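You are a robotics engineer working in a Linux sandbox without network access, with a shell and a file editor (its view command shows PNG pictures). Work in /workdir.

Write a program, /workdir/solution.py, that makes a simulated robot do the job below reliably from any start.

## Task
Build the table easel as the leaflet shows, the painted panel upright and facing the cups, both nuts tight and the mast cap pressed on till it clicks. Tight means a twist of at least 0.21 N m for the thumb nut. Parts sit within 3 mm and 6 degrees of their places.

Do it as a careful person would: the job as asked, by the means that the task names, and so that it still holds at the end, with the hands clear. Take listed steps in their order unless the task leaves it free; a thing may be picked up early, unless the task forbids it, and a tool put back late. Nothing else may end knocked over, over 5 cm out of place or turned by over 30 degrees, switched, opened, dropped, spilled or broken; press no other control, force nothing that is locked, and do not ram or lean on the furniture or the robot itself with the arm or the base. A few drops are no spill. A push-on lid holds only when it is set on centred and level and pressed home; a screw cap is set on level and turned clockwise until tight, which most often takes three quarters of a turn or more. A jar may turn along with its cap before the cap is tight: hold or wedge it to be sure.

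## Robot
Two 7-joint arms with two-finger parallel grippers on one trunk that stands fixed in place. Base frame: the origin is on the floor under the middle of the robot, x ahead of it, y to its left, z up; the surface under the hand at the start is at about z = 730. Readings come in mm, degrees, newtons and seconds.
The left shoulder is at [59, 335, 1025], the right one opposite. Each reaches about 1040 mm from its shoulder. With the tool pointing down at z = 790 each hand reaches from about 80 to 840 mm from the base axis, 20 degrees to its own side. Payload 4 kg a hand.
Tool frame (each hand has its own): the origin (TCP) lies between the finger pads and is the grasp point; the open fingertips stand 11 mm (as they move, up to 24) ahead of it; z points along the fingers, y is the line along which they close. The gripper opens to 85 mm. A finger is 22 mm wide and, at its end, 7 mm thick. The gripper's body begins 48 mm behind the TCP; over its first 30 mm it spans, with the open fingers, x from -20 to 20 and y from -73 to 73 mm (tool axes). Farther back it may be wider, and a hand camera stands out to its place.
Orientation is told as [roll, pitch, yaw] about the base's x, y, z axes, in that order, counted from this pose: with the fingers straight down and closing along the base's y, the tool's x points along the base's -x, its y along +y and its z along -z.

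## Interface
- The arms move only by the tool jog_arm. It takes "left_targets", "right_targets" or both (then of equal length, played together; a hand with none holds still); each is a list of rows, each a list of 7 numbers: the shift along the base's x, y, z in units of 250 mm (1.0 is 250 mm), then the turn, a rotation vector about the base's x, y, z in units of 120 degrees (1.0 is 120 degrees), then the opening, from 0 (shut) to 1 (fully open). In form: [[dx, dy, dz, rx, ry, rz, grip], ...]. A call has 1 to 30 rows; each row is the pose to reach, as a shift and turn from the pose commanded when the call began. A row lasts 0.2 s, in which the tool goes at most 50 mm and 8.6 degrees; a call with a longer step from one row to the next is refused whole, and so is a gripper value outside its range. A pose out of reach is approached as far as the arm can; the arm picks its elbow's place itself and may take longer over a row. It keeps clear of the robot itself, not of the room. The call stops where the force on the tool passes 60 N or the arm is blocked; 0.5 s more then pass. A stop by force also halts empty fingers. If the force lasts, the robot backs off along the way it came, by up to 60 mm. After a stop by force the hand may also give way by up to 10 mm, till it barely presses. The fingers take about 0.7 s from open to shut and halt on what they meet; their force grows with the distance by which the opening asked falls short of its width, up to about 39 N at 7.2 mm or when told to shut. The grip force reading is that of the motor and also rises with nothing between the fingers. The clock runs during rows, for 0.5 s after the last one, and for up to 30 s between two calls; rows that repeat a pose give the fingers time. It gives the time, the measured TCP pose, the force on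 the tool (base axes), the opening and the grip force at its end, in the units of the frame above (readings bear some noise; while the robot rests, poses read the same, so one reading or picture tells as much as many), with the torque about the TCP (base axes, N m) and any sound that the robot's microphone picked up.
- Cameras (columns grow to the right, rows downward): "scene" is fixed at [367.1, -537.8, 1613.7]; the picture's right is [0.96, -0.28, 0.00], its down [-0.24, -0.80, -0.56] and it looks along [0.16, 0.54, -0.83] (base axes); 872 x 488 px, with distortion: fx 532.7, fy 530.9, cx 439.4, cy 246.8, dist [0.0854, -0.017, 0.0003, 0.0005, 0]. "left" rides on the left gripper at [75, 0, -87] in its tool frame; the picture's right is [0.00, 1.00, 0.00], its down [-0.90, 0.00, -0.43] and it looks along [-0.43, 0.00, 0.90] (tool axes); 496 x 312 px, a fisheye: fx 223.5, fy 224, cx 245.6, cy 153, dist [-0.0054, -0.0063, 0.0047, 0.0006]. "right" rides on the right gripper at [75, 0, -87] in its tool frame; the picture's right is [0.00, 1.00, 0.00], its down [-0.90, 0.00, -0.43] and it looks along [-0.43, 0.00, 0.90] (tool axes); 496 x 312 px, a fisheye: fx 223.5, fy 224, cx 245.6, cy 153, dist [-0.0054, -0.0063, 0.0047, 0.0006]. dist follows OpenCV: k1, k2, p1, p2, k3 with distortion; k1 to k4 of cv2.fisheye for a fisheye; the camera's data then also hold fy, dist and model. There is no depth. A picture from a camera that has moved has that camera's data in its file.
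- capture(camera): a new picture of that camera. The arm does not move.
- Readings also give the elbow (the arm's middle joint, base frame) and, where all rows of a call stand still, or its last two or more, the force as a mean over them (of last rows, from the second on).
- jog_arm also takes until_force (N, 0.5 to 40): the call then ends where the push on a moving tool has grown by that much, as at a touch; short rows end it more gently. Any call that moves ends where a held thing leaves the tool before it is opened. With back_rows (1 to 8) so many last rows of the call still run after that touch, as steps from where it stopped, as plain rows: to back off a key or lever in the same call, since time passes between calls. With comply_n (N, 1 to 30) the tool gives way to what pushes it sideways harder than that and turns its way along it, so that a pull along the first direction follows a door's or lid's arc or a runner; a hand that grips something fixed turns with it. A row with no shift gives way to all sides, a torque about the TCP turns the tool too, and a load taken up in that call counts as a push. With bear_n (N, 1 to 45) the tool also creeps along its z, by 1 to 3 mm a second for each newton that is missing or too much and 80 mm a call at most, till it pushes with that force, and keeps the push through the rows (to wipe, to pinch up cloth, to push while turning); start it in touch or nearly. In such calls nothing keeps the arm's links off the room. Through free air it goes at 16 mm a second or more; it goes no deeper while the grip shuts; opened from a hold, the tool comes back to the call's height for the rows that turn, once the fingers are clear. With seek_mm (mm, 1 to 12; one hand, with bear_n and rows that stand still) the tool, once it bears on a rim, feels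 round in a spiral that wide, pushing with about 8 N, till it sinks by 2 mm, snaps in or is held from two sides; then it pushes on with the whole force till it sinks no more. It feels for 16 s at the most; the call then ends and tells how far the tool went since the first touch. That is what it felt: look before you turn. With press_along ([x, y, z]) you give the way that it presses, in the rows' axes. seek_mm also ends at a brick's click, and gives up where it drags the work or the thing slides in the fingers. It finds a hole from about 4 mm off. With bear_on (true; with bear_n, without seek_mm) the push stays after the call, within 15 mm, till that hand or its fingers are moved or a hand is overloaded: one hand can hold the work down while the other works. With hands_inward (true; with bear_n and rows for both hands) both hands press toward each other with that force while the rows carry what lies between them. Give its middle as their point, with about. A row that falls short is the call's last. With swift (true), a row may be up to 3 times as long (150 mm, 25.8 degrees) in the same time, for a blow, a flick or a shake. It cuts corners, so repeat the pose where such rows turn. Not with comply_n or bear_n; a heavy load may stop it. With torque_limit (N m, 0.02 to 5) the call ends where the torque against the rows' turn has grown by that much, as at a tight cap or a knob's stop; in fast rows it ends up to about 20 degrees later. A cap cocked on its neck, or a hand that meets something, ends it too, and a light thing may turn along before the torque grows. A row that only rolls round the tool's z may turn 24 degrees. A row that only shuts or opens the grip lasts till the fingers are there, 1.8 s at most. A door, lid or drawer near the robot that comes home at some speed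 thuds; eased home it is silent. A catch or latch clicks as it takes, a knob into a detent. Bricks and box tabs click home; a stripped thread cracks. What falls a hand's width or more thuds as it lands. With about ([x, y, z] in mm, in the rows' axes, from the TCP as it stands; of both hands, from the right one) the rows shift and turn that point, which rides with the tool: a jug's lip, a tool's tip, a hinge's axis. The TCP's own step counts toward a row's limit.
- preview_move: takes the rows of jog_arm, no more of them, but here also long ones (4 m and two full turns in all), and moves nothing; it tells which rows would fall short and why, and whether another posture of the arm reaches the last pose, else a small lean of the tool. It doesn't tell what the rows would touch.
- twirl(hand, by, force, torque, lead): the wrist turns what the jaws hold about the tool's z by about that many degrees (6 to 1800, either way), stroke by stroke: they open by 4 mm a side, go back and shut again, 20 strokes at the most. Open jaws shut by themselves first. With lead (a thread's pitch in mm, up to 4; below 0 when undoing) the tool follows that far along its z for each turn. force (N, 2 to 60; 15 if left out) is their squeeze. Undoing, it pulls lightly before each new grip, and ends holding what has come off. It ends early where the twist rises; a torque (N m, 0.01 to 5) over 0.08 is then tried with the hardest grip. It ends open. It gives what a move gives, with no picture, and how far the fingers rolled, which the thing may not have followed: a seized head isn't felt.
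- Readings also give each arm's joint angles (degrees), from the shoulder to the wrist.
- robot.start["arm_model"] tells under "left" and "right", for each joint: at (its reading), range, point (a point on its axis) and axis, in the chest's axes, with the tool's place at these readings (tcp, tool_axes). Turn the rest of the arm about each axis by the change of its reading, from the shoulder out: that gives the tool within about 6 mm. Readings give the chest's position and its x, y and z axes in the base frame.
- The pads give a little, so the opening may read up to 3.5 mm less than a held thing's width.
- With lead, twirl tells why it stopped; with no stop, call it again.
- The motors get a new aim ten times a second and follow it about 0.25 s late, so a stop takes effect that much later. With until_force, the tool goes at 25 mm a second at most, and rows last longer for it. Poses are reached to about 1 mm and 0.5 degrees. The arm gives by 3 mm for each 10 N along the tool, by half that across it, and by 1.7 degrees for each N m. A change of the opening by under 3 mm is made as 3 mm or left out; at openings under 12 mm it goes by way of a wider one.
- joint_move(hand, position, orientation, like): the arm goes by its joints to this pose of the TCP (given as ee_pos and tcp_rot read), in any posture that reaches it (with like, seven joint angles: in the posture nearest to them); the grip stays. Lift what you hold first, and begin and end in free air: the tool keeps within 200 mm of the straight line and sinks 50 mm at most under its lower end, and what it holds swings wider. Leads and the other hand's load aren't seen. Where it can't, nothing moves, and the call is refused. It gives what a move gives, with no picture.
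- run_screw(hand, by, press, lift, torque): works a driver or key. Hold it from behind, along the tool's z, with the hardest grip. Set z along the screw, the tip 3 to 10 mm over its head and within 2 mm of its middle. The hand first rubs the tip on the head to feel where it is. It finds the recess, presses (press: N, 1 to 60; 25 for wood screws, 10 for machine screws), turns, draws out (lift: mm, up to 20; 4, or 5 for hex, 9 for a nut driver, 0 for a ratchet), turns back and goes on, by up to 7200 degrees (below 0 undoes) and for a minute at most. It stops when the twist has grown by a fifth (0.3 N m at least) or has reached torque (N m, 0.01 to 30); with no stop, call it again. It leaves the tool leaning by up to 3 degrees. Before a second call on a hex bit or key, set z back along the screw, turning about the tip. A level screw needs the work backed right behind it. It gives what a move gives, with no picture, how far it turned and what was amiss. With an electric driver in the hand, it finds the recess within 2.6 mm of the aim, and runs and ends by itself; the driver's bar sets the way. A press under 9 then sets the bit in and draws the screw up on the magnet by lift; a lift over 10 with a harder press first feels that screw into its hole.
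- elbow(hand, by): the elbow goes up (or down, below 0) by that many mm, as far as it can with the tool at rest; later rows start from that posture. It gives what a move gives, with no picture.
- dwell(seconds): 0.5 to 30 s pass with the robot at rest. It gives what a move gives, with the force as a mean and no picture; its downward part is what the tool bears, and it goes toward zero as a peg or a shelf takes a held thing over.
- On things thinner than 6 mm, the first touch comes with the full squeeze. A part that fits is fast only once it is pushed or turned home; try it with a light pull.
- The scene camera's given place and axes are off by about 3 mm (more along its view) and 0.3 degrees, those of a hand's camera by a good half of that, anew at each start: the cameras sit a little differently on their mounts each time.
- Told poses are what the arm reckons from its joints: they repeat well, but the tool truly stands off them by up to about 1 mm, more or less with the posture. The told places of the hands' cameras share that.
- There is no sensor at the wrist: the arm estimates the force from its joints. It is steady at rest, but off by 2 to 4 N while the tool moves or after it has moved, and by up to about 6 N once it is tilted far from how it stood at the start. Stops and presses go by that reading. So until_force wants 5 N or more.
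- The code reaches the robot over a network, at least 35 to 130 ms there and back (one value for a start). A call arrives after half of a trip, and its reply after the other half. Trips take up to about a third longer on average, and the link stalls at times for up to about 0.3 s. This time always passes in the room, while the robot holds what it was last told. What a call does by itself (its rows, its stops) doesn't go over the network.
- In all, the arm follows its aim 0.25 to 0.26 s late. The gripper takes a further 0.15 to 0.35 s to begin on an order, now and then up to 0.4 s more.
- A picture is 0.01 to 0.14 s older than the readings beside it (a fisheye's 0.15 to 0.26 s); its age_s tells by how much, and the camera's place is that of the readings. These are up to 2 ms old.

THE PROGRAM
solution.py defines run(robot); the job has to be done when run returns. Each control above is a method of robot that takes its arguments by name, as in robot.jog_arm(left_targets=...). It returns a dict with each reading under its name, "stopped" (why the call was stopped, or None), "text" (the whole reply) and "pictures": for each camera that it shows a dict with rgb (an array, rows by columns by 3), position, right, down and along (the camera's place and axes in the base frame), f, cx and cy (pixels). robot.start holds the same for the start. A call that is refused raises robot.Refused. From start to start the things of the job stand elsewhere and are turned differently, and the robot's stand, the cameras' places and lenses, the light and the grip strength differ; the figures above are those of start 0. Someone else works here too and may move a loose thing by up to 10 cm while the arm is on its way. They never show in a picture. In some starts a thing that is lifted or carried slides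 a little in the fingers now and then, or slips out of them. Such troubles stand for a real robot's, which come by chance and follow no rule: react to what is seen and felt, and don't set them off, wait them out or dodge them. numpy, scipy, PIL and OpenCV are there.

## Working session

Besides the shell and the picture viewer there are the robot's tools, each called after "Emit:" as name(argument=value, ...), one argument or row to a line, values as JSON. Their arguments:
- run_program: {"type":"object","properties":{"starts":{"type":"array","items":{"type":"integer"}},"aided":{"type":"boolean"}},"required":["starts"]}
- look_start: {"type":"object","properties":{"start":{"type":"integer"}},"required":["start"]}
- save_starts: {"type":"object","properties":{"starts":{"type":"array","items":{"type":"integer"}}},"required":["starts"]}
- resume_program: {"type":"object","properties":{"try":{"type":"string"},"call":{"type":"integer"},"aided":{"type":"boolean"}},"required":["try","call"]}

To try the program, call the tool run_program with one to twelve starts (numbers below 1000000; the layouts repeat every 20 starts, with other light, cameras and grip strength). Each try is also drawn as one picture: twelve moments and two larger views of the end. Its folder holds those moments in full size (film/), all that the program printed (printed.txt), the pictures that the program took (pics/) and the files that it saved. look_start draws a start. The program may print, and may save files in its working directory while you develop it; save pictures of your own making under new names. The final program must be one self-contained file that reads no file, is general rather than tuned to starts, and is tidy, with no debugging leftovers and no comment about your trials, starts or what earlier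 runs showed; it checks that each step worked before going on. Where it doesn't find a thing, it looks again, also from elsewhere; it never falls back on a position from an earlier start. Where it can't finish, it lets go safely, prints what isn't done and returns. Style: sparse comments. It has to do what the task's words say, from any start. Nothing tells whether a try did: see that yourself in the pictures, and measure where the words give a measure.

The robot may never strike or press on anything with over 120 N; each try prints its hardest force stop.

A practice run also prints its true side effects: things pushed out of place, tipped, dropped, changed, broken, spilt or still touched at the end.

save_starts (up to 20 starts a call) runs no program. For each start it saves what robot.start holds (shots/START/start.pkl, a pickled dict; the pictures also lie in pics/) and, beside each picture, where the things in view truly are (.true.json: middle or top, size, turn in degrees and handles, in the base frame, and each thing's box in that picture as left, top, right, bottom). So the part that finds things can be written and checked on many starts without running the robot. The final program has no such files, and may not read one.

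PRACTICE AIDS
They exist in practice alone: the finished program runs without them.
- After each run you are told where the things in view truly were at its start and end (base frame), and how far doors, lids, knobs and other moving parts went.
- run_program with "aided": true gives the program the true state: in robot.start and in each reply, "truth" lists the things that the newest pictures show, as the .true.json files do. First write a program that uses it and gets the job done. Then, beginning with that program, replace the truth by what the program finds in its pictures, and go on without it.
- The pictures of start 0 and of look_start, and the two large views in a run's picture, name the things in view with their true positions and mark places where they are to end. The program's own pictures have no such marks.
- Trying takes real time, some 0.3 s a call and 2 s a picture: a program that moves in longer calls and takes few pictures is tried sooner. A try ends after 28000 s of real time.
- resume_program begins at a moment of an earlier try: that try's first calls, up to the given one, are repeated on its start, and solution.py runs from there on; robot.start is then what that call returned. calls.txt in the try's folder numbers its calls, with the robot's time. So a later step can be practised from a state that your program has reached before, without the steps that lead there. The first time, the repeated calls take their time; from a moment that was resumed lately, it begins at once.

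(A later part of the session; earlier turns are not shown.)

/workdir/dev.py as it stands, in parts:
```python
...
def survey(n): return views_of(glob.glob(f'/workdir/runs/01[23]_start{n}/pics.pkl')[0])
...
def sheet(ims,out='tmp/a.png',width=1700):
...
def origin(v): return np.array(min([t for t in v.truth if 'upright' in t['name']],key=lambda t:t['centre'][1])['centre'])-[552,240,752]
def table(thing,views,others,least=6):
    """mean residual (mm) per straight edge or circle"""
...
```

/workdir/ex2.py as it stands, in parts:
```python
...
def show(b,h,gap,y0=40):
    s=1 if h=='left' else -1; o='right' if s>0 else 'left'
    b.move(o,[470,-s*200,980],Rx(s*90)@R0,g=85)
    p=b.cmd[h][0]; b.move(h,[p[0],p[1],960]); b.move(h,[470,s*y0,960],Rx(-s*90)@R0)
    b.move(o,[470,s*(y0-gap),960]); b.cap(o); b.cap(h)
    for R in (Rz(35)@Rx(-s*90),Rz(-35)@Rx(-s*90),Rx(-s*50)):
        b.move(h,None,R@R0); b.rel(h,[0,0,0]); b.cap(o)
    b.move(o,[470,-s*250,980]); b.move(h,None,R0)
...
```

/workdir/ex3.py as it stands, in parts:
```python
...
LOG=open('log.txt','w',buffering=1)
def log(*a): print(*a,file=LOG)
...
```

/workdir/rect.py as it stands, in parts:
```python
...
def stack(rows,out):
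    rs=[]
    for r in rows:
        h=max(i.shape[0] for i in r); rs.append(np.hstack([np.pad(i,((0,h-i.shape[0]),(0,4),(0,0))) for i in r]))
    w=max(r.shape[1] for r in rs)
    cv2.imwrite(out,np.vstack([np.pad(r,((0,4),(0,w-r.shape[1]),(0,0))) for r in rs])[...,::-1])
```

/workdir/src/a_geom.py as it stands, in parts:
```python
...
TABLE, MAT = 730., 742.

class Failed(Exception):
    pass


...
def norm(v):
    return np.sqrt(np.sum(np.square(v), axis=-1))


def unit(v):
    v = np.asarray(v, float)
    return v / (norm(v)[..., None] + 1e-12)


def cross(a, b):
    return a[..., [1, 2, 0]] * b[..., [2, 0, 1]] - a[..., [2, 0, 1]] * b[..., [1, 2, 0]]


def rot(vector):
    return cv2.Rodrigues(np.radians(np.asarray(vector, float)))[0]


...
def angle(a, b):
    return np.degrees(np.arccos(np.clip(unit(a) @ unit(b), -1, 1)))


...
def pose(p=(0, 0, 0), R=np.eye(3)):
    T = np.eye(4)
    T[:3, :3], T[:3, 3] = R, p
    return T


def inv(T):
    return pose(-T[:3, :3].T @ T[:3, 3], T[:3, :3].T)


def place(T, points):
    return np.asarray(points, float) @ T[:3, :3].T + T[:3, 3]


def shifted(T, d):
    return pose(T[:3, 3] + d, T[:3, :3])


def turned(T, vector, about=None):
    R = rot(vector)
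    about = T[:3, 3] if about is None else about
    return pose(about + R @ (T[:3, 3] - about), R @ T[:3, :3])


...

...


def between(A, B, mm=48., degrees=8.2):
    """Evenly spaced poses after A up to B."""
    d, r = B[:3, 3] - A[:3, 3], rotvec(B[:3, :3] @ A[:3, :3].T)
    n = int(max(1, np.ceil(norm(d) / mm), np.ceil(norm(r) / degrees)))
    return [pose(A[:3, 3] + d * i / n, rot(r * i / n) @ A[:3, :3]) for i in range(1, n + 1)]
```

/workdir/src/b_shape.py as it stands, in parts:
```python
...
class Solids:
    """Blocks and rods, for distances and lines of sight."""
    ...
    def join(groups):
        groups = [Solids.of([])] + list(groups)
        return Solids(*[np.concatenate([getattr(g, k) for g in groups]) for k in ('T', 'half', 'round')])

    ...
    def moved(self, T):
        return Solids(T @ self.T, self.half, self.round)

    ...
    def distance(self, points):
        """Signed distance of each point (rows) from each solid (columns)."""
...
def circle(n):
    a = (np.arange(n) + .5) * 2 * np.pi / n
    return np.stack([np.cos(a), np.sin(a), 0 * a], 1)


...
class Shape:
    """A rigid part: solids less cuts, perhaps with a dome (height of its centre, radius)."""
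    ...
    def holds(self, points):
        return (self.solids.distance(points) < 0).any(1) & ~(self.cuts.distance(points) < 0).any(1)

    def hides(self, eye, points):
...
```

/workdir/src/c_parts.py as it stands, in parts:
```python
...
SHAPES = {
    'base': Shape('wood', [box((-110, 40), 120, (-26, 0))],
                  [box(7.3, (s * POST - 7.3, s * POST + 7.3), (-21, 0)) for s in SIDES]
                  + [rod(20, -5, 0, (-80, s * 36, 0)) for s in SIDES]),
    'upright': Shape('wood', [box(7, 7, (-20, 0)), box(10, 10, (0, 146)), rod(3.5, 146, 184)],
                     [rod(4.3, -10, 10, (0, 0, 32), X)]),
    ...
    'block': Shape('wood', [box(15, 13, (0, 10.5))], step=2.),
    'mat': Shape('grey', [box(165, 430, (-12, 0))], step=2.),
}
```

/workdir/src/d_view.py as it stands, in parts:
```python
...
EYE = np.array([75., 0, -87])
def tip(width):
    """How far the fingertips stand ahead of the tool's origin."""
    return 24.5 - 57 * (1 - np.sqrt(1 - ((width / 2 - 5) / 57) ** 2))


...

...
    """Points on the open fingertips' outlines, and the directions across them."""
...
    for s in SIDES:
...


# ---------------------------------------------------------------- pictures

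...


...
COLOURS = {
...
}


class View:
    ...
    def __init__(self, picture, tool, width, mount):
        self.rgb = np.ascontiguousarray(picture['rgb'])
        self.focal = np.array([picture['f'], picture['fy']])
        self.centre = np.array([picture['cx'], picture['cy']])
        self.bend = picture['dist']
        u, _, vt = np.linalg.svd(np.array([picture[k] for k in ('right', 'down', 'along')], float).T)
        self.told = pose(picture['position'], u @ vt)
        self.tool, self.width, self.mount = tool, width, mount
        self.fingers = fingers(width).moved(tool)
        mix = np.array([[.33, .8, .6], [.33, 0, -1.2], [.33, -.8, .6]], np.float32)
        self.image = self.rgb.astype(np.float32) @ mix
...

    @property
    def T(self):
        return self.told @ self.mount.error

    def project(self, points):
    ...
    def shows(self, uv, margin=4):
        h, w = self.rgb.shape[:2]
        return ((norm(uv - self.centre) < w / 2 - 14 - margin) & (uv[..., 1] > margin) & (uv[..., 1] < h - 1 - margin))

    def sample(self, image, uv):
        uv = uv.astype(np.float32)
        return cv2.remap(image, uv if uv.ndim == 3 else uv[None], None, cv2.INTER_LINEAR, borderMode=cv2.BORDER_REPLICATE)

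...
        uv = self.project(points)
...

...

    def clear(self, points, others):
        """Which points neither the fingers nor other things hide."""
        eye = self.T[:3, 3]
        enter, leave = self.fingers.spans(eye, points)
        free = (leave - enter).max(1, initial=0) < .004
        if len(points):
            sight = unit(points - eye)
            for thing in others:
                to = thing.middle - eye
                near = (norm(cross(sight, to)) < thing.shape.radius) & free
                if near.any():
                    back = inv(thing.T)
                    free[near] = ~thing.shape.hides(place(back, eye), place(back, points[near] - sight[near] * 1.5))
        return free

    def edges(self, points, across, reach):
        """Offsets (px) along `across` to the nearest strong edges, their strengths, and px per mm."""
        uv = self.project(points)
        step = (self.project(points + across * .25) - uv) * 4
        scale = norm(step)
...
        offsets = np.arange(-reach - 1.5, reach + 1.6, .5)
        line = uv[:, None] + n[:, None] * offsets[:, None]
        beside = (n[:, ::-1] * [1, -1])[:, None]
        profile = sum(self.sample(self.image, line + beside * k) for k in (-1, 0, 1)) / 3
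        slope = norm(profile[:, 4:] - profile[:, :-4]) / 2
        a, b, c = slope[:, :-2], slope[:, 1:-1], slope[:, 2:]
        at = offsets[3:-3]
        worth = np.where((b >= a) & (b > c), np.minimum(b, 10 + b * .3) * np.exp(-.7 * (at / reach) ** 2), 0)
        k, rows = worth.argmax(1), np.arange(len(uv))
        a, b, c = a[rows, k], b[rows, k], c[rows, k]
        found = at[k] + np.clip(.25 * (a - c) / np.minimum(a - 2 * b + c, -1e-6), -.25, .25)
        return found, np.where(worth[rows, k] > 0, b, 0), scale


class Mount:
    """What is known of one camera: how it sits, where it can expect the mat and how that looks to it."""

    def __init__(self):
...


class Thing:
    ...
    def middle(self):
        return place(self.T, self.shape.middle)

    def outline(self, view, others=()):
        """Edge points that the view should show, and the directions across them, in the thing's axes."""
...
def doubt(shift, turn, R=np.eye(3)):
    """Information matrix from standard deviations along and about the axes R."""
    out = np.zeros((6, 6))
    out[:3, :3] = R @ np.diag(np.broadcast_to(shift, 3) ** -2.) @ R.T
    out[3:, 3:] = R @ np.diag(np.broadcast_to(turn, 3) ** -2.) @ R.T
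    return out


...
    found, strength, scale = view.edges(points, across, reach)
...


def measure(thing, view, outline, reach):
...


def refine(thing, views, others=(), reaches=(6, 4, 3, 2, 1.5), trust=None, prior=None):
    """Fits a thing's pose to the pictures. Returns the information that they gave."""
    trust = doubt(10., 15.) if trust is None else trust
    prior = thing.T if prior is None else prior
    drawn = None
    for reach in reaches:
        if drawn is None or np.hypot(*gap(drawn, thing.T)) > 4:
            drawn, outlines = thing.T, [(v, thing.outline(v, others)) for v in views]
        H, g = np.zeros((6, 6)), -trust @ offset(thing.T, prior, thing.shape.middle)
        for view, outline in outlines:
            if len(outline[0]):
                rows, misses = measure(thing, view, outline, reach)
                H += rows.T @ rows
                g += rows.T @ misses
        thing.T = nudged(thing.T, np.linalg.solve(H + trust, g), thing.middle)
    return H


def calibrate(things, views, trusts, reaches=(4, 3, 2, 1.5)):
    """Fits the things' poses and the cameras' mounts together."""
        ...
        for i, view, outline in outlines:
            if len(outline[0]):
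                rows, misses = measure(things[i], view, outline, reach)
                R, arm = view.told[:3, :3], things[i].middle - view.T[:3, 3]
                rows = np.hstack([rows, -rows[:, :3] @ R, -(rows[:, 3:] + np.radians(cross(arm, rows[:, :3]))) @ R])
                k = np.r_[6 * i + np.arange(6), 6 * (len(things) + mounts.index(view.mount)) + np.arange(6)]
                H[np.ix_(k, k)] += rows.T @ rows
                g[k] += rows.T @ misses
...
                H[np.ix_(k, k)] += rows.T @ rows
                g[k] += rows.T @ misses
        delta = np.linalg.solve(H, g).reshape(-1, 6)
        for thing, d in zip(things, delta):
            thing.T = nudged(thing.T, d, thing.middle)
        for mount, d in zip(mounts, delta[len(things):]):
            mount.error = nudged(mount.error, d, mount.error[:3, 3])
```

View /workdir/tmp/a.png

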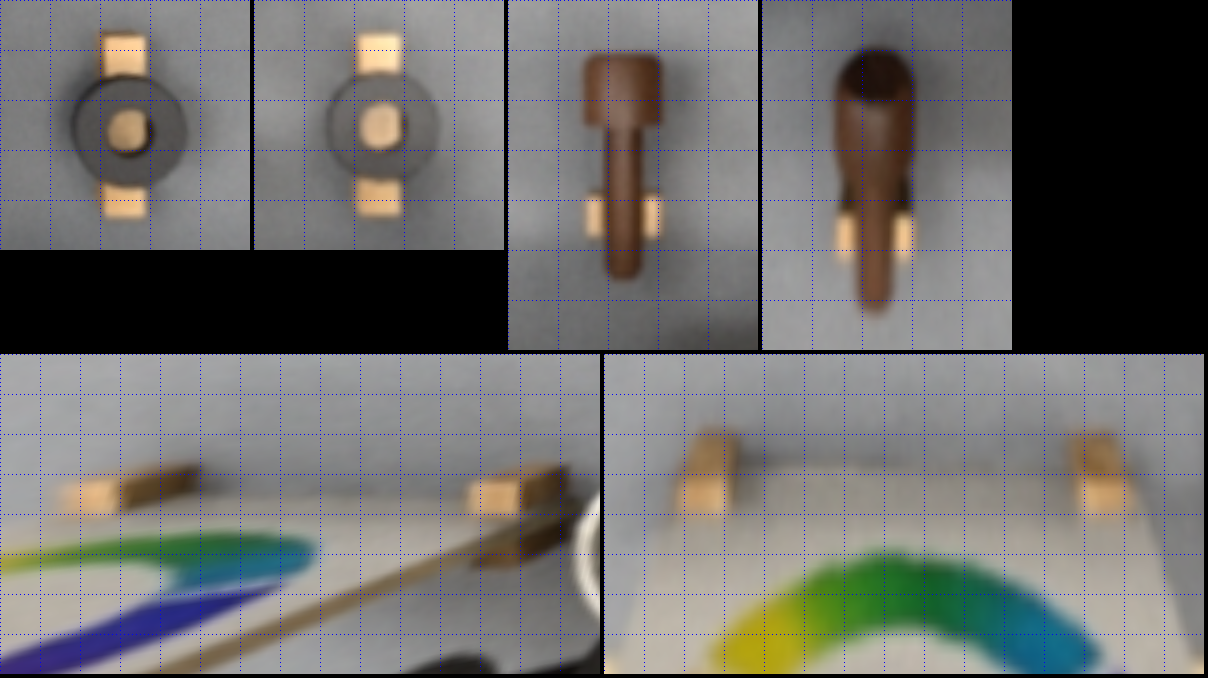

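```bash
cd /workdir && python - <<'E'
import re
s=open('src/d_view.py').read()
s=s.replace("""        mix = np.array([[.33, .8, .6], [.33, 0, -1.2], [.33, -.8, .6]], np.float32)
        self.image = self.rgb.astype(np.float32) @ mix
""","""        mix = np.array([[.33, .8, .6], [.33, 0, -1.2], [.33, -.8, .6]], np.float32)
        self.image = self.rgb.astype(np.float32) @ mix
        self.grey = self.mat_colour()
""")
s=s.replace("""    def clear(self, points, others):""","""    def mat_colour(self):
        points = self.mount.patch
        uv = self.project(points)
        uv = uv[self.shows(uv) & self.clear(points, ())]
        if len(uv) > 30:
            colours = np.log(self.sample(self.rgb, uv)[0] + 8.)
            colours = colours[colours[:, 1] > np.log(50)]
            warmth = colours[:, 0] - colours[:, 2]
            usual = np.quantile(warmth, .2) if self.mount.grey is None else self.mount.grey[0] - self.mount.grey[2]
            colours = colours[np.abs(warmth - usual) < .1]
            if len(colours) > 30:
                self.mount.grey = np.median(colours, 0)
        return self.mount.grey

    def likeness(self, colour, uv):
        rgb = self.sample(self.rgb, uv)
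        r, g, b = np.moveaxis(np.log(rgb + np.float32(8)) - self.grey.astype(np.float32), -1, 0)
        return COLOURS[colour](g, r - b, (r - g) / np.maximum(r - b, .1)).reshape(uv.shape[:-1])

    def clear(self, points, others):""")
s=s.replace("""# ---------------------------------------------------------------- pictures
""","""def finger_marks(width):
    \"\"\"Points on the open fingertips' outlines, and the directions across them.\"\"\"
    y, t, rows = width / 2 - .5, tip(width) - 1.25, []
    for s in SIDES:
        rows += [((9.6, s * (y + u), t), Y) for u in (2, 4, 6)]
        rows += [((u, s * y, t), X) for u in np.linspace(-7.7, 7.7, 6)]
        rows += [((-9.6, s * y, t - u), Z) for u in np.linspace(3, 28, 6)]
        rows += [((9.6, s * (y + 8.05), t - u), Z) for u in (1.5, 3.75, 6)]
    points, along = np.array(rows).transpose(1, 0, 2)
    return points, unit(cross(points - EYE, along))


# ---------------------------------------------------------------- pictures

def ramp(value, low, high):
    return np.clip((value - low) / (high - low), 0, 1)


# Likeness from brightness, warmth and redness, all measured against the mat's grey.
COLOURS = {
    'grey': lambda light, warm, red: ramp(np.abs(warm), .25, .12) * ramp(np.abs(light + .1), .7, .45),
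    'slate': lambda light, warm, red: ramp(np.abs(warm), .3, .15) * ramp(light, .1, -.2) * ramp(light, -1.5, -1.1),
    'white': lambda light, warm, red: ramp(np.abs(warm), .34, .2) * (.35 * ramp(light, -.9, -.5) + .65 * ramp(light, .05, .3)),
    'wood': lambda light, warm, red: ramp(warm, .15, .3) * (.5 + .5 * ramp(red, .28, .36)) * ramp(red, .6, .5) * ramp(red, .08, .16),
    'brown': lambda light, warm, red: ramp(warm, .12, .28) * ramp(red, .4, .5) * ramp(light, .1, -.15),
    'brass': lambda light, warm, red: ramp(warm, .5, .75) * ramp(red, .38, .3),
    'paint': lambda light, warm, red: np.maximum(ramp(warm, -.2, -.5), np.maximum(ramp(red, -.2, -.8), ramp(warm, .7, 1.))),
}

""")
s=s.replace("n = step / scale[:, None]","n = step / (scale[:, None] + 1e-9)")
s=s.replace("""class Mount:
    def __init__(self):
        self.error = np.eye(4)
""","""class Mount:
    \"\"\"What is known of one camera: how it sits, where it can expect the mat and how that looks to it.\"\"\"

    def __init__(self):
        self.error, self.grey = np.eye(4), None
        self.patch = grid((380, 700), (-380, 420), 16, MAT).reshape(-1, 3)
""")
s=s.replace("""        delta = np.linalg.solve(H, g).reshape(-1, 6)
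""","""        for view in views:
            if view.width > 84:
                points, across = finger_marks(view.width)
                points, across = place(view.tool, points), across @ view.tool[:3, :3].T
                rows = -weighted(view, points, across, view.T[:3, 3], reach + 2, 1.)
                rows, misses = np.hstack([rows[:, :3] @ view.told[:3, :3], rows[:, 3:6] @ view.told[:3, :3]]), -rows[:, 6]
                k = 6 * (len(things) + mounts.index(view.mount)) + np.arange(6)
                H[np.ix_(k, k)] += rows.T @ rows
                g[k] += rows.T @ misses
        delta = np.linalg.solve(H, g).reshape(-1, 6)
""")
a=s.index("def measure("); b=s.index("def refine(")
s=s[:a]+'''def weighted(view, points, across, about, reach, step):
    """Rows (shift, turn, miss) of the least-squares problem that moves points onto the picture's edges."""
    found, strength, scale = view.edges(points, across, reach)
    weight = ramp(strength, 2.5, 10.5) / (1 + (found / (.3 * reach)) ** 2)
    weight = np.sqrt(weight * np.minimum(1, scale * step / 4)) / .5
    rows = np.hstack([across, np.radians(cross(points - about, across))]) * scale[:, None]
    return np.column_stack([rows, found]) * weight[:, None]


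def measure(thing, view, outline, reach):
    rows = weighted(view, place(thing.T, outline[0]), outline[1] @ thing.T[:3, :3].T, thing.middle, reach, thing.shape.step)
    return rows[:, :6], rows[:, 6]


'''+s[b:]
open('src/d_view.py','w').write(s)
s=open('src/a_geom.py').read()
s=s.replace('''def between(''','''def grid(xs, ys, step, z):
    x, y = np.meshgrid(np.arange(*xs, step), np.arange(*ys, step), indexing='ij')
    return np.stack([x, y, np.full(x.shape, z)], -1)


def between(''')
open('src/a_geom.py','w').write(s)
E
cat > t9.py <<'E'
from dev import *
ims=[]
for n in map(int,sys.argv[1:]):
    V=survey(n)
    for v in (V[0],V[9]):
        uv=np.stack(np.meshgrid(np.arange(496),np.arange(312)),-1)
        L={k:v.likeness(k,uv) for k in COLOURS}
        ims+=[v.rgb,(np.stack([L['wood'],L['brass'],L['grey']],-1)*255).astype(np.uint8),(np.stack([L['brown'],L['paint'],L['white']],-1)*255).astype(np.uint8)]
sheet([i[:250] for i in ims],width=1600)
E
python t9.py 2 7 14
```

```text
(no output)
```

View /workdir/tmp/a.png

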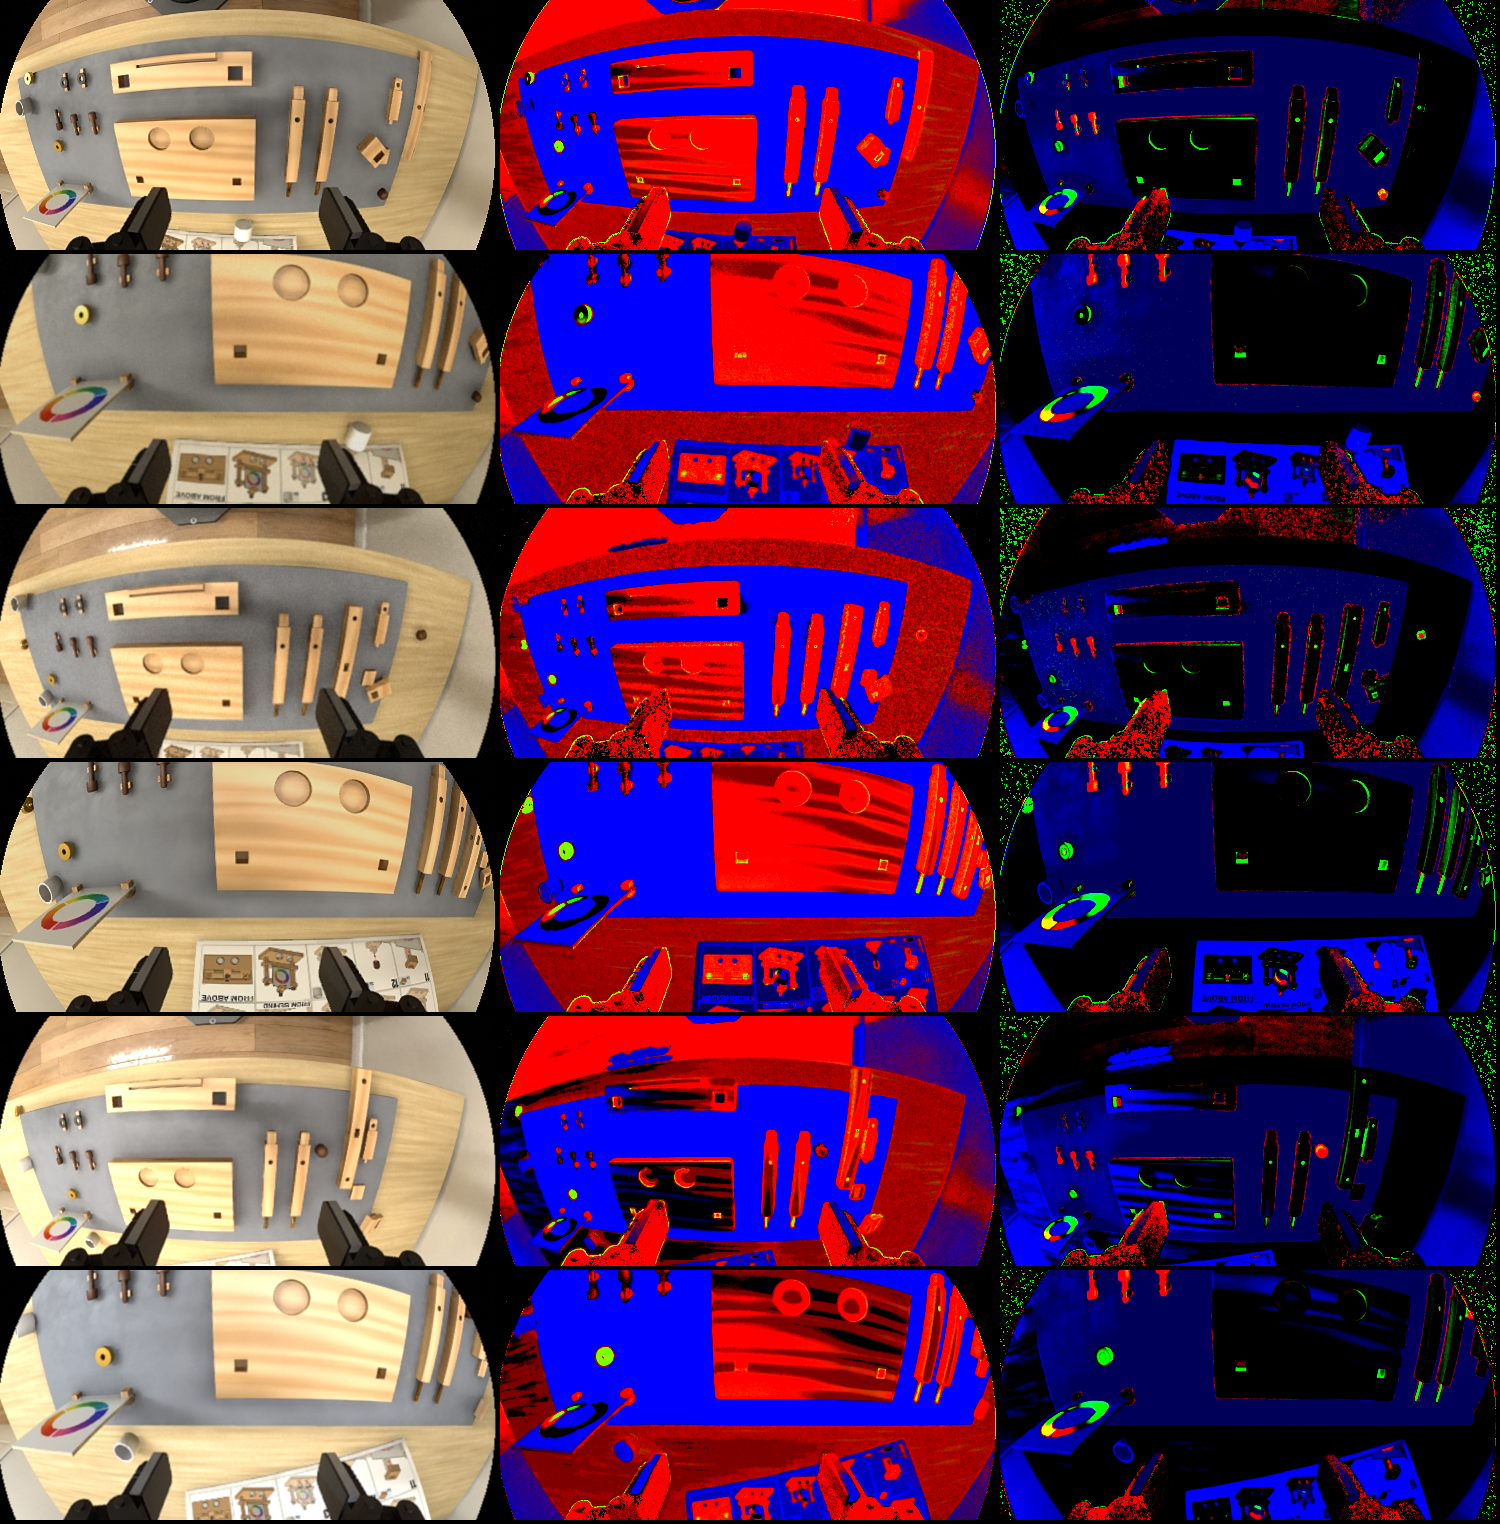

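```bash
cd /workdir && python - <<'E'
s=open('src/d_view.py').read()
s=s.replace("""        return COLOURS[colour](g, r - b, (r - g) / np.maximum(r - b, .1)).reshape(uv.shape[:-1])
""","""        warm, red = r - b, (r - g) / np.maximum(r - b, .1)
        if colour == 'wood':
            glare = (rgb[..., 0] > 243) & (warm > .08)
            warm, red = np.where(glare, .5, warm), np.where(glare, np.maximum(red, .32), red)
        return COLOURS[colour](g, warm, red).reshape(uv.shape[:-1])
""")
s=s.replace("np.maximum(ramp(warm, -.2, -.5), np.maximum(ramp(red, -.2, -.8), ramp(warm, .7, 1.)))","np.maximum(ramp(warm, -.2, -.5), ramp(red, -.8, -2.))")
open('src/d_view.py','w').write(s)
s=open('src/c_parts.py').read()
s=s.replace("""    'mat': Shape('grey', [box(165, 430, (-12, 0))], step=2.),
}
""","""    'mat': Shape('grey', [box(165, 430, (-12, 0))], step=2.),
    'leaflet': Shape('white', [box(1, 222, (0, 295))]),
    'bar': Shape('wood', [box(18, 4, (0, 8))]),
    'cradle': Shape('wood', [box(4, 7.5, (0, 11))]),
    'feet': Shape('wood', [box((x - 4, x + 4), (y - 6, y + 6), (0, 24)) for x in (-7, 7) for y in (-50, 50)]),
}
WHEEL = circle(24)[:, [2, 0, 1]] * 40 + [-2, 0, 75]


def rolled(first, axis, angles):
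    return [rot(axis * a) @ first for a in angles]


LEVEL, LYING = np.eye(3), rot(Y * 90)
# How each kind may lie (apart from its heading): as a rule, and after a fall. Then the headings that look alike.
RESTS = {
    'mat': ([LEVEL], [], 180),
    'base': ([LEVEL], [], 360),
    'leaflet': ([rot(Y * 30)], [], 360),
    'panel': ([LEVEL], [LYING], 360),
    'upright': ([LYING], [rot(X * 90) @ LYING], 360),
    'mast': ([LYING], [rot(X * 90) @ LYING], 360),
    'peg': ([LYING], [LEVEL], 360),
    'ledge': ([LEVEL], rolled(LEVEL, Y, (90, 180, 270)), 360),
    'rail': (rolled(LEVEL, Y, (0, 35, 90, -35)), [], 180),
    'clamp': (rolled(LEVEL, Y, (0, 15)), rolled(LEVEL, X, (90, 180, 270)) + rolled(LEVEL, Y, (90, 270)), 360),
    'block': ([LEVEL], [], 180),
    'washer': ([LEVEL], [], 360),
    'nut': (rolled(LEVEL, Y, (0, 45, 90)), rolled(LEVEL, Y, (160, 180)), 360),
    'cap': (rolled(LEVEL, Y, (0, 35, 100)), rolled(LEVEL, Y, (180,)), 360),
    'cup': (rolled(LEVEL, Y, (0, 25, 80)), rolled(LEVEL, Y, (180,)), 360),
}
ROUND = ('peg', 'washer', 'nut', 'cap', 'cup')
KIT = {'panel': 1, 'ledge': 1, 'upright': 2, 'rail': 1, 'mast': 1, 'clamp': 1, 'peg': 3, 'cap': 1, 'nut': 2, 'washer': 2, 'cup': 2}
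""")
open('src/c_parts.py','w').write(s)
E
cat > src/e_find.py <<'E'


# ---------------------------------------------------------------- finding things

def ground(points, things, ease=10.):
    """Height of the table, mat or easel base under the points."""
    height = np.full(points.shape[:-1], TABLE if things else MAT)
    for thing in things:
        if thing.kind in ('mat', 'base'):
            local = place(inv(thing.T), points)[..., :2] - thing.shape.middle[:2]
            inside = np.min(thing.shape.solids.half[0, :2] - np.abs(local), -1)
            share = ramp(inside, -ease, ease) if thing.kind == 'mat' else ramp(inside, 0, .1)
            height = np.maximum(height, TABLE + (thing.T[2, 3] - TABLE) * share)
    return height


def spread(rows, n):
    return rows[np.unique(np.linspace(0, len(rows) - 1, n).astype(int))] if len(rows) else rows


class Chart:
    """Pictures laid onto layers at even heights over the ground, as edge directions and colours."""
    LAYER = 8.

    def __init__(self, views, xs, ys, things, cell=3.):
        self.views, self.cell, self.corner = views, cell, np.array([xs[0], ys[0]])
        self.points = grid(xs, ys, cell, 0.)
        self.points[..., 2] = ground(self.points, things)
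        self.sights, self.maps = {}, {}

    def sight(self, layer):
        """For each view: where the layer lies in it, and how much it counts there."""
        if layer not in self.sights:
            size, found = self.points.shape[1::-1], []
            coarse = cv2.resize(self.points, None, fx=.25, fy=.25) + Z * layer * self.LAYER
            for view in self.views:
                seen = view.shows(view.project(coarse))
                seen[seen] = view.clear(coarse[seen], ())
                weight = cv2.erode(seen.astype(np.float32), None) / norm(coarse - view.T[:3, 3]) ** 3 * 1e7
                uv = view.project(self.points + Z * layer * self.LAYER)
                found.append((view, uv.astype(np.float32), cv2.resize(weight.astype(np.float32), size)))
            self.sights = {layer: found}
        return self.sights[layer]

    def layer(self, layer, colour):
        if layer not in self.maps:
            total, sums = .02, dict.fromkeys([*COLOURS, 'cos', 'sin'], 0)
            for view, uv, weight in self.sight(layer):
                image = view.sample(view.image, uv)
                gx, gy = (cv2.Sobel(image, -1, *order, scale=.125) for order in ((0, 1), (1, 0)))
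                xx, yy, xy = (np.einsum('ijk,ijk->ij', *pair) for pair in ((gx, gx), (gy, gy), (gx, gy)))
                share = weight / (xx + yy + 50)
                sums['cos'] += (xx - yy) * share
                sums['sin'] += 2 * xy * share
                for name, likeness in zip(COLOURS, view.likeness(COLOURS, uv)):
                    sums[name] += likeness * weight
                total += weight
            self.maps[layer] = {k: cv2.GaussianBlur(v / total, None, .8).astype(np.float16) for k, v in sums.items()}
        return self.maps[layer][colour].astype(np.float32)

    def match(self, terms, layers):
        """The weighted sum of the maps, each taken at its offset from every cell."""
        h, w = self.points.shape[:2]
        out = np.zeros((h, w), np.float32)
        for (x, y, z), colour, weight in terms:
            key = int(round(z / self.LAYER)), colour
            if key not in layers:
                layers[key] = self.layer(*key)
            i, j = int(round(x / self.cell)), int(round(y / self.cell))
            if abs(i) < h and abs(j) < w:
                source = layers[key][max(i, 0):h + min(i, 0), max(j, 0):w + min(j, 0)]
                out[max(-i, 0):h - max(i, 0), max(-j, 0):w - max(j, 0)] += source * np.float32(weight)
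        return out

    def guesses(self, kind, rest, free, count, headings=None):
        """The best places and headings for a kind that rests in the given way."""
        shape = SHAPES[kind]
        T = pose(-rest @ shape.middle * [1, 1, 0] - Z * (shape.hull @ rest[2]).min(), rest)
        if kind == 'mat':
            T = np.eye(4)
        if kind == 'washer':
            T = shifted(T, Z * 4)
        eye = place(inv(T), [-1500, 0, 2000] if kind in ('panel', 'leaflet') else Z * 3000)
        points, across, rims = shape.outline(eye)
        edges = np.stack([place(T, points), unit(across @ rest.T * [1, 1, 0])], 1)
        faces = shape.faces[(np.sum(shape.faces[:, 1] * unit(eye - shape.faces[:, 0]), 1) > .3), 0]
        inside, colour = place(T, faces[~shape.hides(eye, faces)]), shape.colour
        outside = edges[rims, 0] + edges[rims, 1] * 5
        outside = outside[~shape.hides(eye, place(inv(T), outside * [1, 1, 0]))]
        if kind == 'panel':
            inside, colour = place(T, WHEEL[WHEEL[:, 1] > WHEEL[:, 2] - 60]), 'paint'
        edges, inside, outside = (spread(a[a.reshape(len(a), -1)[:, 2] < 85], n) for a, n in ((edges, 44), (inside, 20), (outside, 20)))
        if headings is None:
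            alike = 1 if kind in ROUND and abs(rest[2, 2]) > .99 else RESTS[kind][2]
            headings = np.arange(0, alike, np.clip(np.degrees(2.5 * self.cell / shape.radius), 2, 30))
        best, heading, layers = np.full(free.shape, -9.), np.zeros(free.shape), {}
        for a in headings:
            R = rot(Z * a)
            terms = [(p, colour, .5 / len(inside)) for p in inside @ R.T]
            terms += [(p, colour, -.3 / len(outside)) for p in outside @ R.T]
            for p, (x, y, _) in edges @ R.T:
                terms += [(p, 'cos', (x * x - y * y) / len(edges)), (p, 'sin', 2 * x * y / len(edges))]
            worth = self.match(terms, layers)
            heading[worth > best] = a
            best = np.maximum(best, worth)
        best[~free] = -9
        found = []
        for _ in range(count):
            at = np.unravel_index(best.argmax(), best.shape)
            if best[at] < .12 or found and best[at] < .5 * found[0][0]:
                break
            found.append((best[at], Thing(kind, pose(self.points[at], rot(Z * heading[at])) @ T)))
            best[norm(self.points - self.points[at]) < max(12, .15 * shape.radius)] = -9
        return found


def best_views(thing, views, others, count):
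    def worth(view):
        points = place(thing.T, spread(thing.shape.hull, 24))
        seen = view.shows(view.project(points))
        seen[seen] = view.clear(points[seen], [t for t in others if t is not thing])
        return np.sum(seen / norm(points - view.T[:3, 3]))
    return [v for v in sorted(views, key=worth, reverse=True)[:count] if worth(v) > 0]


def agreement(thing, views, others):
    """How well the pictures bear a thing out: the share of its edges that they show, and of its colour."""
    shape, edge, colour = thing.shape, np.array([0, 4.]), np.array([0, .5])
    for view in views:
        points, across, rims = thing.outline(view, others)
        if len(points):
            found, strength, scale = view.edges(place(thing.T, points), across @ thing.T[:3, :3].T, 2.5)
            weight = np.minimum(scale * shape.step, 4) * np.where(rims, 1, .5)
            edge += [weight @ (ramp(strength, 2, 7) * np.exp(-(found / (.8 + .25 * scale)) ** 2)), weight.sum()]
        eye = place(inv(thing.T), view.T[:3, 3])
        faces = shape.faces[np.sum(shape.faces[:, 1] * unit(eye - shape.faces[:, 0]), 1) > .3, 0]
        faces = place(thing.T, faces[~shape.hides(eye, faces)])
        faces = faces[view.shows(view.project(faces)) & view.clear(faces, [t for t in others if t is not thing])]
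        if len(faces):
            weight = (300 / norm(thing.middle - view.T[:3, 3])) ** 2
            colour += [view.likeness([shape.colour], view.project(faces))[0].sum() * weight, len(faces) * weight]
    return edge[0] / edge[1], colour[0] / colour[1]


def merit(thing, views, others):
    edge, colour = agreement(thing, views, others)
    return edge * ramp(colour, .05, .4)


def overlap(thing, others):
    """The share of a thing that lies inside others or under the table."""
    points = place(thing.T, thing.shape.faces[:, 0] - thing.shape.faces[:, 1] * 1.5)
    inside = points[:, 2] < TABLE - 1
    for other in others:
        if other is not thing and norm(other.middle - thing.middle) < other.shape.radius + thing.shape.radius:
            inside |= other.shape.holds(place(inv(other.T), points))
    return inside.mean()


def variants(thing):
    """Poses that the first guess may have been taken for."""
    turns = [np.zeros(3)]
    x, y, z = thing.T[:3, :3].T
    if thing.kind in ('base', 'ledge', 'upright', 'mast', 'peg'):
        turns += [Z * 180]
    if thing.kind in ('ledge', 'rail'):
        turns += [y * 15, y * -15]
    if thing.kind == 'clamp':
        turns += [x * 20, x * -20, y * 15, y * -15, Z * 180]
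    if thing.kind in ('nut', 'cap', 'cup'):
        turns += [x * 22, x * -22, y * 22, y * -22] + ([Z * 180] if z[2] < .9 else [])
    return [Thing(thing.kind, turned(thing.T, turn, thing.middle)) for turn in turns]


def settle(thing, views, others):
    """The best fit near a guess, and its merit."""
    views, fits = best_views(thing, views, others, 5), []
    others = [t for t in others if t is not thing]
    for fit in variants(thing):
        refine(fit, views, others, (5, 4, 3, 2.5, 2, 1.5), doubt(5., 15.))
        fits.append((merit(fit, views, others) - overlap(fit, others), fit))
        if fits[0][0] < .2:
            break
    worth, thing = max(fits, key=lambda f: f[0])
    refine(thing, views, others, (2, 1.5), doubt(5., 15.))
    return merit(thing, views, others) - overlap(thing, others), thing


def search(chart, kind, count, things, fallen=False, headings=None):
    """Up to `count` more things of a kind that the chart's pictures show."""
    free = np.ones(chart.points.shape[:2], bool)
    standing = Solids.join(t.shape.solids.moved(t.T) for t in things if t.kind not in ('mat', 'base'))
    for i in range(len(standing)):
        free &= standing[i:i + 1].distance(chart.points.reshape(-1, 3) + Z * 7).reshape(free.shape) > 2
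    usual, odd, _ = RESTS[kind]
    guesses = [g for rest in usual + odd * fallen for g in chart.guesses(kind, rest, free, count + 3, headings)]
    guesses = sorted(guesses, key=lambda g: -g[0])[:count * len(usual + odd * fallen) + 3]
    fits = sorted((settle(g, chart.views, things) for _, g in guesses), key=lambda f: -f[0])
    found = []
    for worth, thing in fits:
        if worth > .3 and len(found) < count and overlap(thing, found) < .05:
            found.append(thing)
    log(kind, [round(g[0], 2) for g in guesses], [(round(w, 2), *t.middle.astype(int).tolist(), t in found) for w, t in fits])  # dev
    return found
E
python - <<'E'
s=open('/workdir/src/d_view.py').read()
a=s.index("    def likeness("); b=s.index("    def clear(")
s=s[:a]+'''    def likeness(self, colours, uv):
        rgb = self.sample(self.rgb, uv).reshape(*uv.shape[:-1], 3)
        r, g, b = np.moveaxis(np.log(rgb + np.float32(8)) - self.grey.astype(np.float32), -1, 0)
        warm, red = r - b, (r - g) / np.maximum(r - b, .1)
        glare = ((rgb[..., 0] > 243) & (warm > .08)) * np.float32(.8)
        return [np.maximum(COLOURS[k](g, warm, red), glare * (k == 'wood')) for k in colours]

'''+s[b:]
open('/workdir/src/d_view.py','w').write(s)
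s=open('/workdir/src/a_geom.py').read()
s=s.replace("class Failed(","LOG = open('log.txt', 'w', buffering=1)  # dev\ndef log(*a): print(*a, file=LOG)  # dev\nnp.set_printoptions(precision=2, suppress=True, linewidth=250, legacy='1.25')  # dev\nclass Failed(")
open('/workdir/src/a_geom.py','w').write(s)
E
cat > t10.py <<'E'
from dev import *
import dev
NAMES={'upright':'upright','washer':'washer','cup':'cup','peg':'peg','ledge':'ledge','rail':'rail','short mast':'mast','painted':'panel','clamp':'clamp','nut':'nut','cap':'cap'}
for n in map(int,sys.argv[1:]):
    t0=time.time(); V=survey(n); O=origin(V[0]); dev.LOG=open('tmp/log%d.txt'%n,'w')
    c=Chart(V[:2],(200,900),(-600,700),[],5.)
    mat=search(c,'mat',1,[],headings=np.arange(-8,9,2.))[0]; mat.T[2,3]=MAT; things=[mat]
    calibrate(things,V,[doubt((10,10,.1),(.01,.01,3))],(6,4,3,2,1.5))
    for v in V: v.mount.patch=place(mat.T,grid((-160,160),(-425,425),14,0.).reshape(-1,3)); v.grey=v.mat_colour()
    x,y=mat.middle[:2]; area=(x-260,x+330),(y-540,y+560)
    things+=search(Chart(V,*area,things,5.),'base',1,things,headings=np.arange(-20,21,3.))
    calibrate(things,V,[doubt((10,10,.1),(.01,.01,3)),doubt((10,10,.2),(.01,.01,3))],(3,2,1.5))
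    c=Chart(V,*area,things); t1=time.time()
    things+=search(c,'leaflet',1,things,headings=np.arange(-40,41,2.))
    for k,m in KIT.items(): things+=search(c,k,m,things)
    things+=search(c,'block',1,things)
    T={}
    for v in V:
        for t in v.truth: T[([b for a,b in NAMES.items() if a in t['name']][0],tuple(t['centre']))]=t
    bad=[]
    for (k,p),t in T.items():
        m=min([q for q in things if q.kind==k] or [mat],key=lambda q:norm(q.middle-p)); e=norm(m.middle-p); tilt=angle(m.T[:3,2],Z)
        yaw=np.degrees(np.arctan2(m.T[1,0],m.T[0,0]))
        if e>2 or abs(tilt-t['tilt'])>4: bad.append('%s %.1f tilt %d/%d'%(k,e,tilt,t['tilt']))
        elif k in('ledge','clamp','panel') and abs((yaw-t['yaw']-90+180)%360-180)>8: bad.append('%s yaw %d/%d'%(k,yaw,t['yaw']))
    g=lambda k:[(*(q.T[:3,3]-O).round().astype(int).tolist(),int(angle(q.T[:3,2],Z))) for q in things if q.kind==k]
    print(n,'%.0f %.0f s'%(t1-t0,time.time()-t1),g('base'),'L',g('leaflet'),'cap',g('cap'),'blk',g('block'),bad,flush=True)
    pickle.dump(([(t.kind,t.T) for t in things],[v.mount.error for v in V[:2]]),open('tmp/things%d.pkl'%n,'wb'))
E
python t10.py 11 && cat tmp/log11.txt
```

```text
Traceback (most recent call last):
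  File "/workdir/t10.py", line 7, in <module>
    mat=search(c,'mat',1,[],headings=np.arange(-8,9,2.))[0]; mat.T[2,3]=MAT; things=[mat]
        ~~~~~~~~~~~~~~~~~~~~~~~~~~~~~~~~~~~~~~~~~~~~~~~~^^^
IndexError: list index out of range
```

```bash
cd /workdir && cat tmp/log11.txt; cat log.txt; cat > t11.py <<'E'
from dev import *
V=survey(11)
c=Chart(V[:2],(200,900),(-600,700),[],5.)
print(c.points.shape,[c.layer(0,k).max() for k in ('grey','cos')])
print([(g,t.T) for g,t in c.guesses('mat',LEVEL,np.ones(c.points.shape[:2],bool),3,np.arange(-8,9,2.))])
E
python t11.py
```

```text
mat [0.91, 0.51, 0.49, 0.48] [(0.71, 490, 5, 734, False), (0.41, 566, 6, 734, False), (0.19, 490, -55, 732, False), (0.04, 488, -186, 728, False)]
(140, 260, 3) [0.9238281, 0.875]
[(0.9091553092002869, array([[  1.,   0.,   0., 490.],
       [  0.,   1.,   0.,   5.],
       [  0.,   0.,   1., 742.],
       [  0.,   0.,   0.,   1.]])), (0.5104171633720398, array([[   1.,    0.,    0.,  490.],
       [   0.,    1.,    0., -190.],
       [   0.,    0.,    1.,  742.],
       [   0.,    0.,    0.,    1.]])), (0.48876431584358215, array([[  1.,   0.,   0., 490.],
       [  0.,   1.,   0., -65.],
       [  0.,   0.,   1., 742.],
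       [  0.,   0.,   0.,   1.]]))]
```

```bash
cd /workdir && python - <<'E'
s=open('src/e_find.py').read()
s=s.replace("""    others = [t for t in others if t is not thing]
    for fit in variants(thing):
        refine(fit, views, others, (5, 4, 3, 2.5, 2, 1.5), doubt(5., 15.))""","""    others = [t for t in others if t is not thing]
    trust = FLAT if thing.kind in ('mat', 'base', 'block', 'leaflet') else doubt(5., 15.)
    for fit in variants(thing):
        refine(fit, views, others, (5, 4, 3, 2.5, 2, 1.5), trust)""")
s=s.replace("refine(thing, views, others, (2, 1.5), doubt(5., 15.))","refine(thing, views, others, (2, 1.5), trust)")
s=s.replace("def ground(","FLAT = doubt((8., 8., .05), (.02, .02, 8.))\n\n\ndef ground(")
open('src/e_find.py','w').write(s)
E
python t10.py 11 && cut -c1-330 tmp/log11.txt
```

```text
11 1 14 s [(611, 55, 767, 0)] L [(750, 44, 731, 29)] cap [(502, 346, 742, 6)] blk [(572, 427, 742, 0)] ['washer 2.0 tilt 6/0', 'washer 1.0 tilt 4/0', 'panel 2.7 tilt 2/3', 'nut 0.6 tilt 54/50', 'nut 2.3 tilt 84/90']
mat [0.91, 0.51, 0.49, 0.48] [(0.71, 490, 4, 735, True), (0.45, 566, 3, 735, False), (0.44, 490, -188, 735, False), (0.43, 490, -63, 735, False)]
base [0.89, 0.48, 0.47, 0.45] [(0.82, 525, 4, 754, True), (0.36, 426, 4, 754, False), (0.3, 525, 41, 754, False), (0.23, 470, 6, 754, False)]
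leaflet [0.85, 0.62, 0.61, 0.61] [(0.58, 773, -8, 858, True), (0.5, 775, 58, 858, False), (0.49, 777, 99, 858, False), (0.25, 401, 229, 869, False)]
panel [0.64, 0.42, 0.42, 0.4] [(0.37, 599, -295, 819, True), (0.23, 717, 156, 799, False), (0.16, 614, -288, 818, False), (-0.02, 326, 388, 812, False)]
ledge [0.98, 0.8, 0.77, 0.7] [(0.86, 375, 4, 756, True), (0.58, 375, 18, 756, False), (0.48, 375, -29, 755, False), (0.45, 375, -9, 756, False)]
upright [0.85, 0.82, 0.72, 0.7, 0.68] [(0.86, 502, 245, 752, True), (0.78, 502, 190, 751, True), (0.66, 484, 246, 751, False), (0.63, 484, 190, 751, False), (0.57, 465, 246, 751, False)]
rail [0.8, 0.7, 0.67, 0.66, 0.65, 0.61, 0.59] [(0.74, 402, 456, 743, True), (0.6, 402, 456, 743, False), (0.54, 386, 457, 743, False), (0.48, 402, 451, 743, False), (0.3, 575, -8, 782, False), (0.14, 579, -3, 776, False), (0.08, 578, 12, 776, False)]
mast [0.79, 0.62, 0.61, 0.51] [(0.79, 412, 376, 749, True), (0.55, 424, 376, 749, False), (0.44, 400, 376, 749, False), (-0.06, 586, 4, 769, False)]
clamp [0.85, 0.75, 0.55, 0.55, 0.51] [(0.85, 619, 347, 749, True), (0.85, 619, 347, 749, False), (0.35, 607, 332, 752, False), (0.34, 606, 331, 751, False), (0.15, 468, 103, 776, False)]
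peg [0.58, 0.58, 0.57, 0.4, 0.39, 0.35] [(0.75, 452, -227, 750, True), (0.74, 453, -175, 749, True), (0.73, 437, -279, 750, True), (0.34, 438, -224, 748, False), (0.33, 438, -175, 748, False), (0.12, 451, -277, 746, False)]
cap [0.84, 0.8, 0.75, 0.51, 0.47, 0.46] [(0.69, 452, 295, 752, True), (0.67, 452, 295, 753, False), (0.49, 452, 295, 753, False), (0.0, 526, 373, 752, False), (0.0, 316, -132, 740, False), (-0.04, 315, -137, 740, False)]
nut [0.7, 0.68, 0.57, 0.57, 0.56, 0.49, 0.48, 0.47, 0.44] [(0.74, 316, -135, 742, True), (0.63, 316, -135, 741, False), (0.62, 500, -441, 743, True), (0.53, 502, -436, 739, False), (0.42, 317, -135, 735, False), (0.41, 502, -434, 736, False), (0.07, 431, 440, 744, False), (-0.0, 482, 441, 743, False), (-0.02, 441, 441, 743, Fals
washer [0.58, 0.58, 0.36, 0.34, 0.34] [(0.75, 365, -235, 751, True), (0.74, 365, -185, 750, True), (0.32, 363, -296, 747, False), (0.31, 640, 381, 746, False), (0.22, 641, 426, 746, False)]
cup [1.03, 0.85, 0.74, 0.7, 0.56, 0.54, 0.54, 0.52, 0.52] [(0.67, 365, -317, 760, True), (0.66, 365, -317, 759, False), (0.63, 639, -165, 758, True), (0.53, 365, -315, 758, False), (0.49, 643, -164, 760, False), (0.41, 347, -324, 760, False), (0.39, 363, -321, 761, False), (0.38, 354, -317, 762, False), (0.27, 417, 81, 761, Fals
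block [0.95, 0.52, 0.49] [(0.59, 522, 376, 746, True), (0.29, 463, 109, 772, False), (0.27, 463, -100, 772, False)]
```

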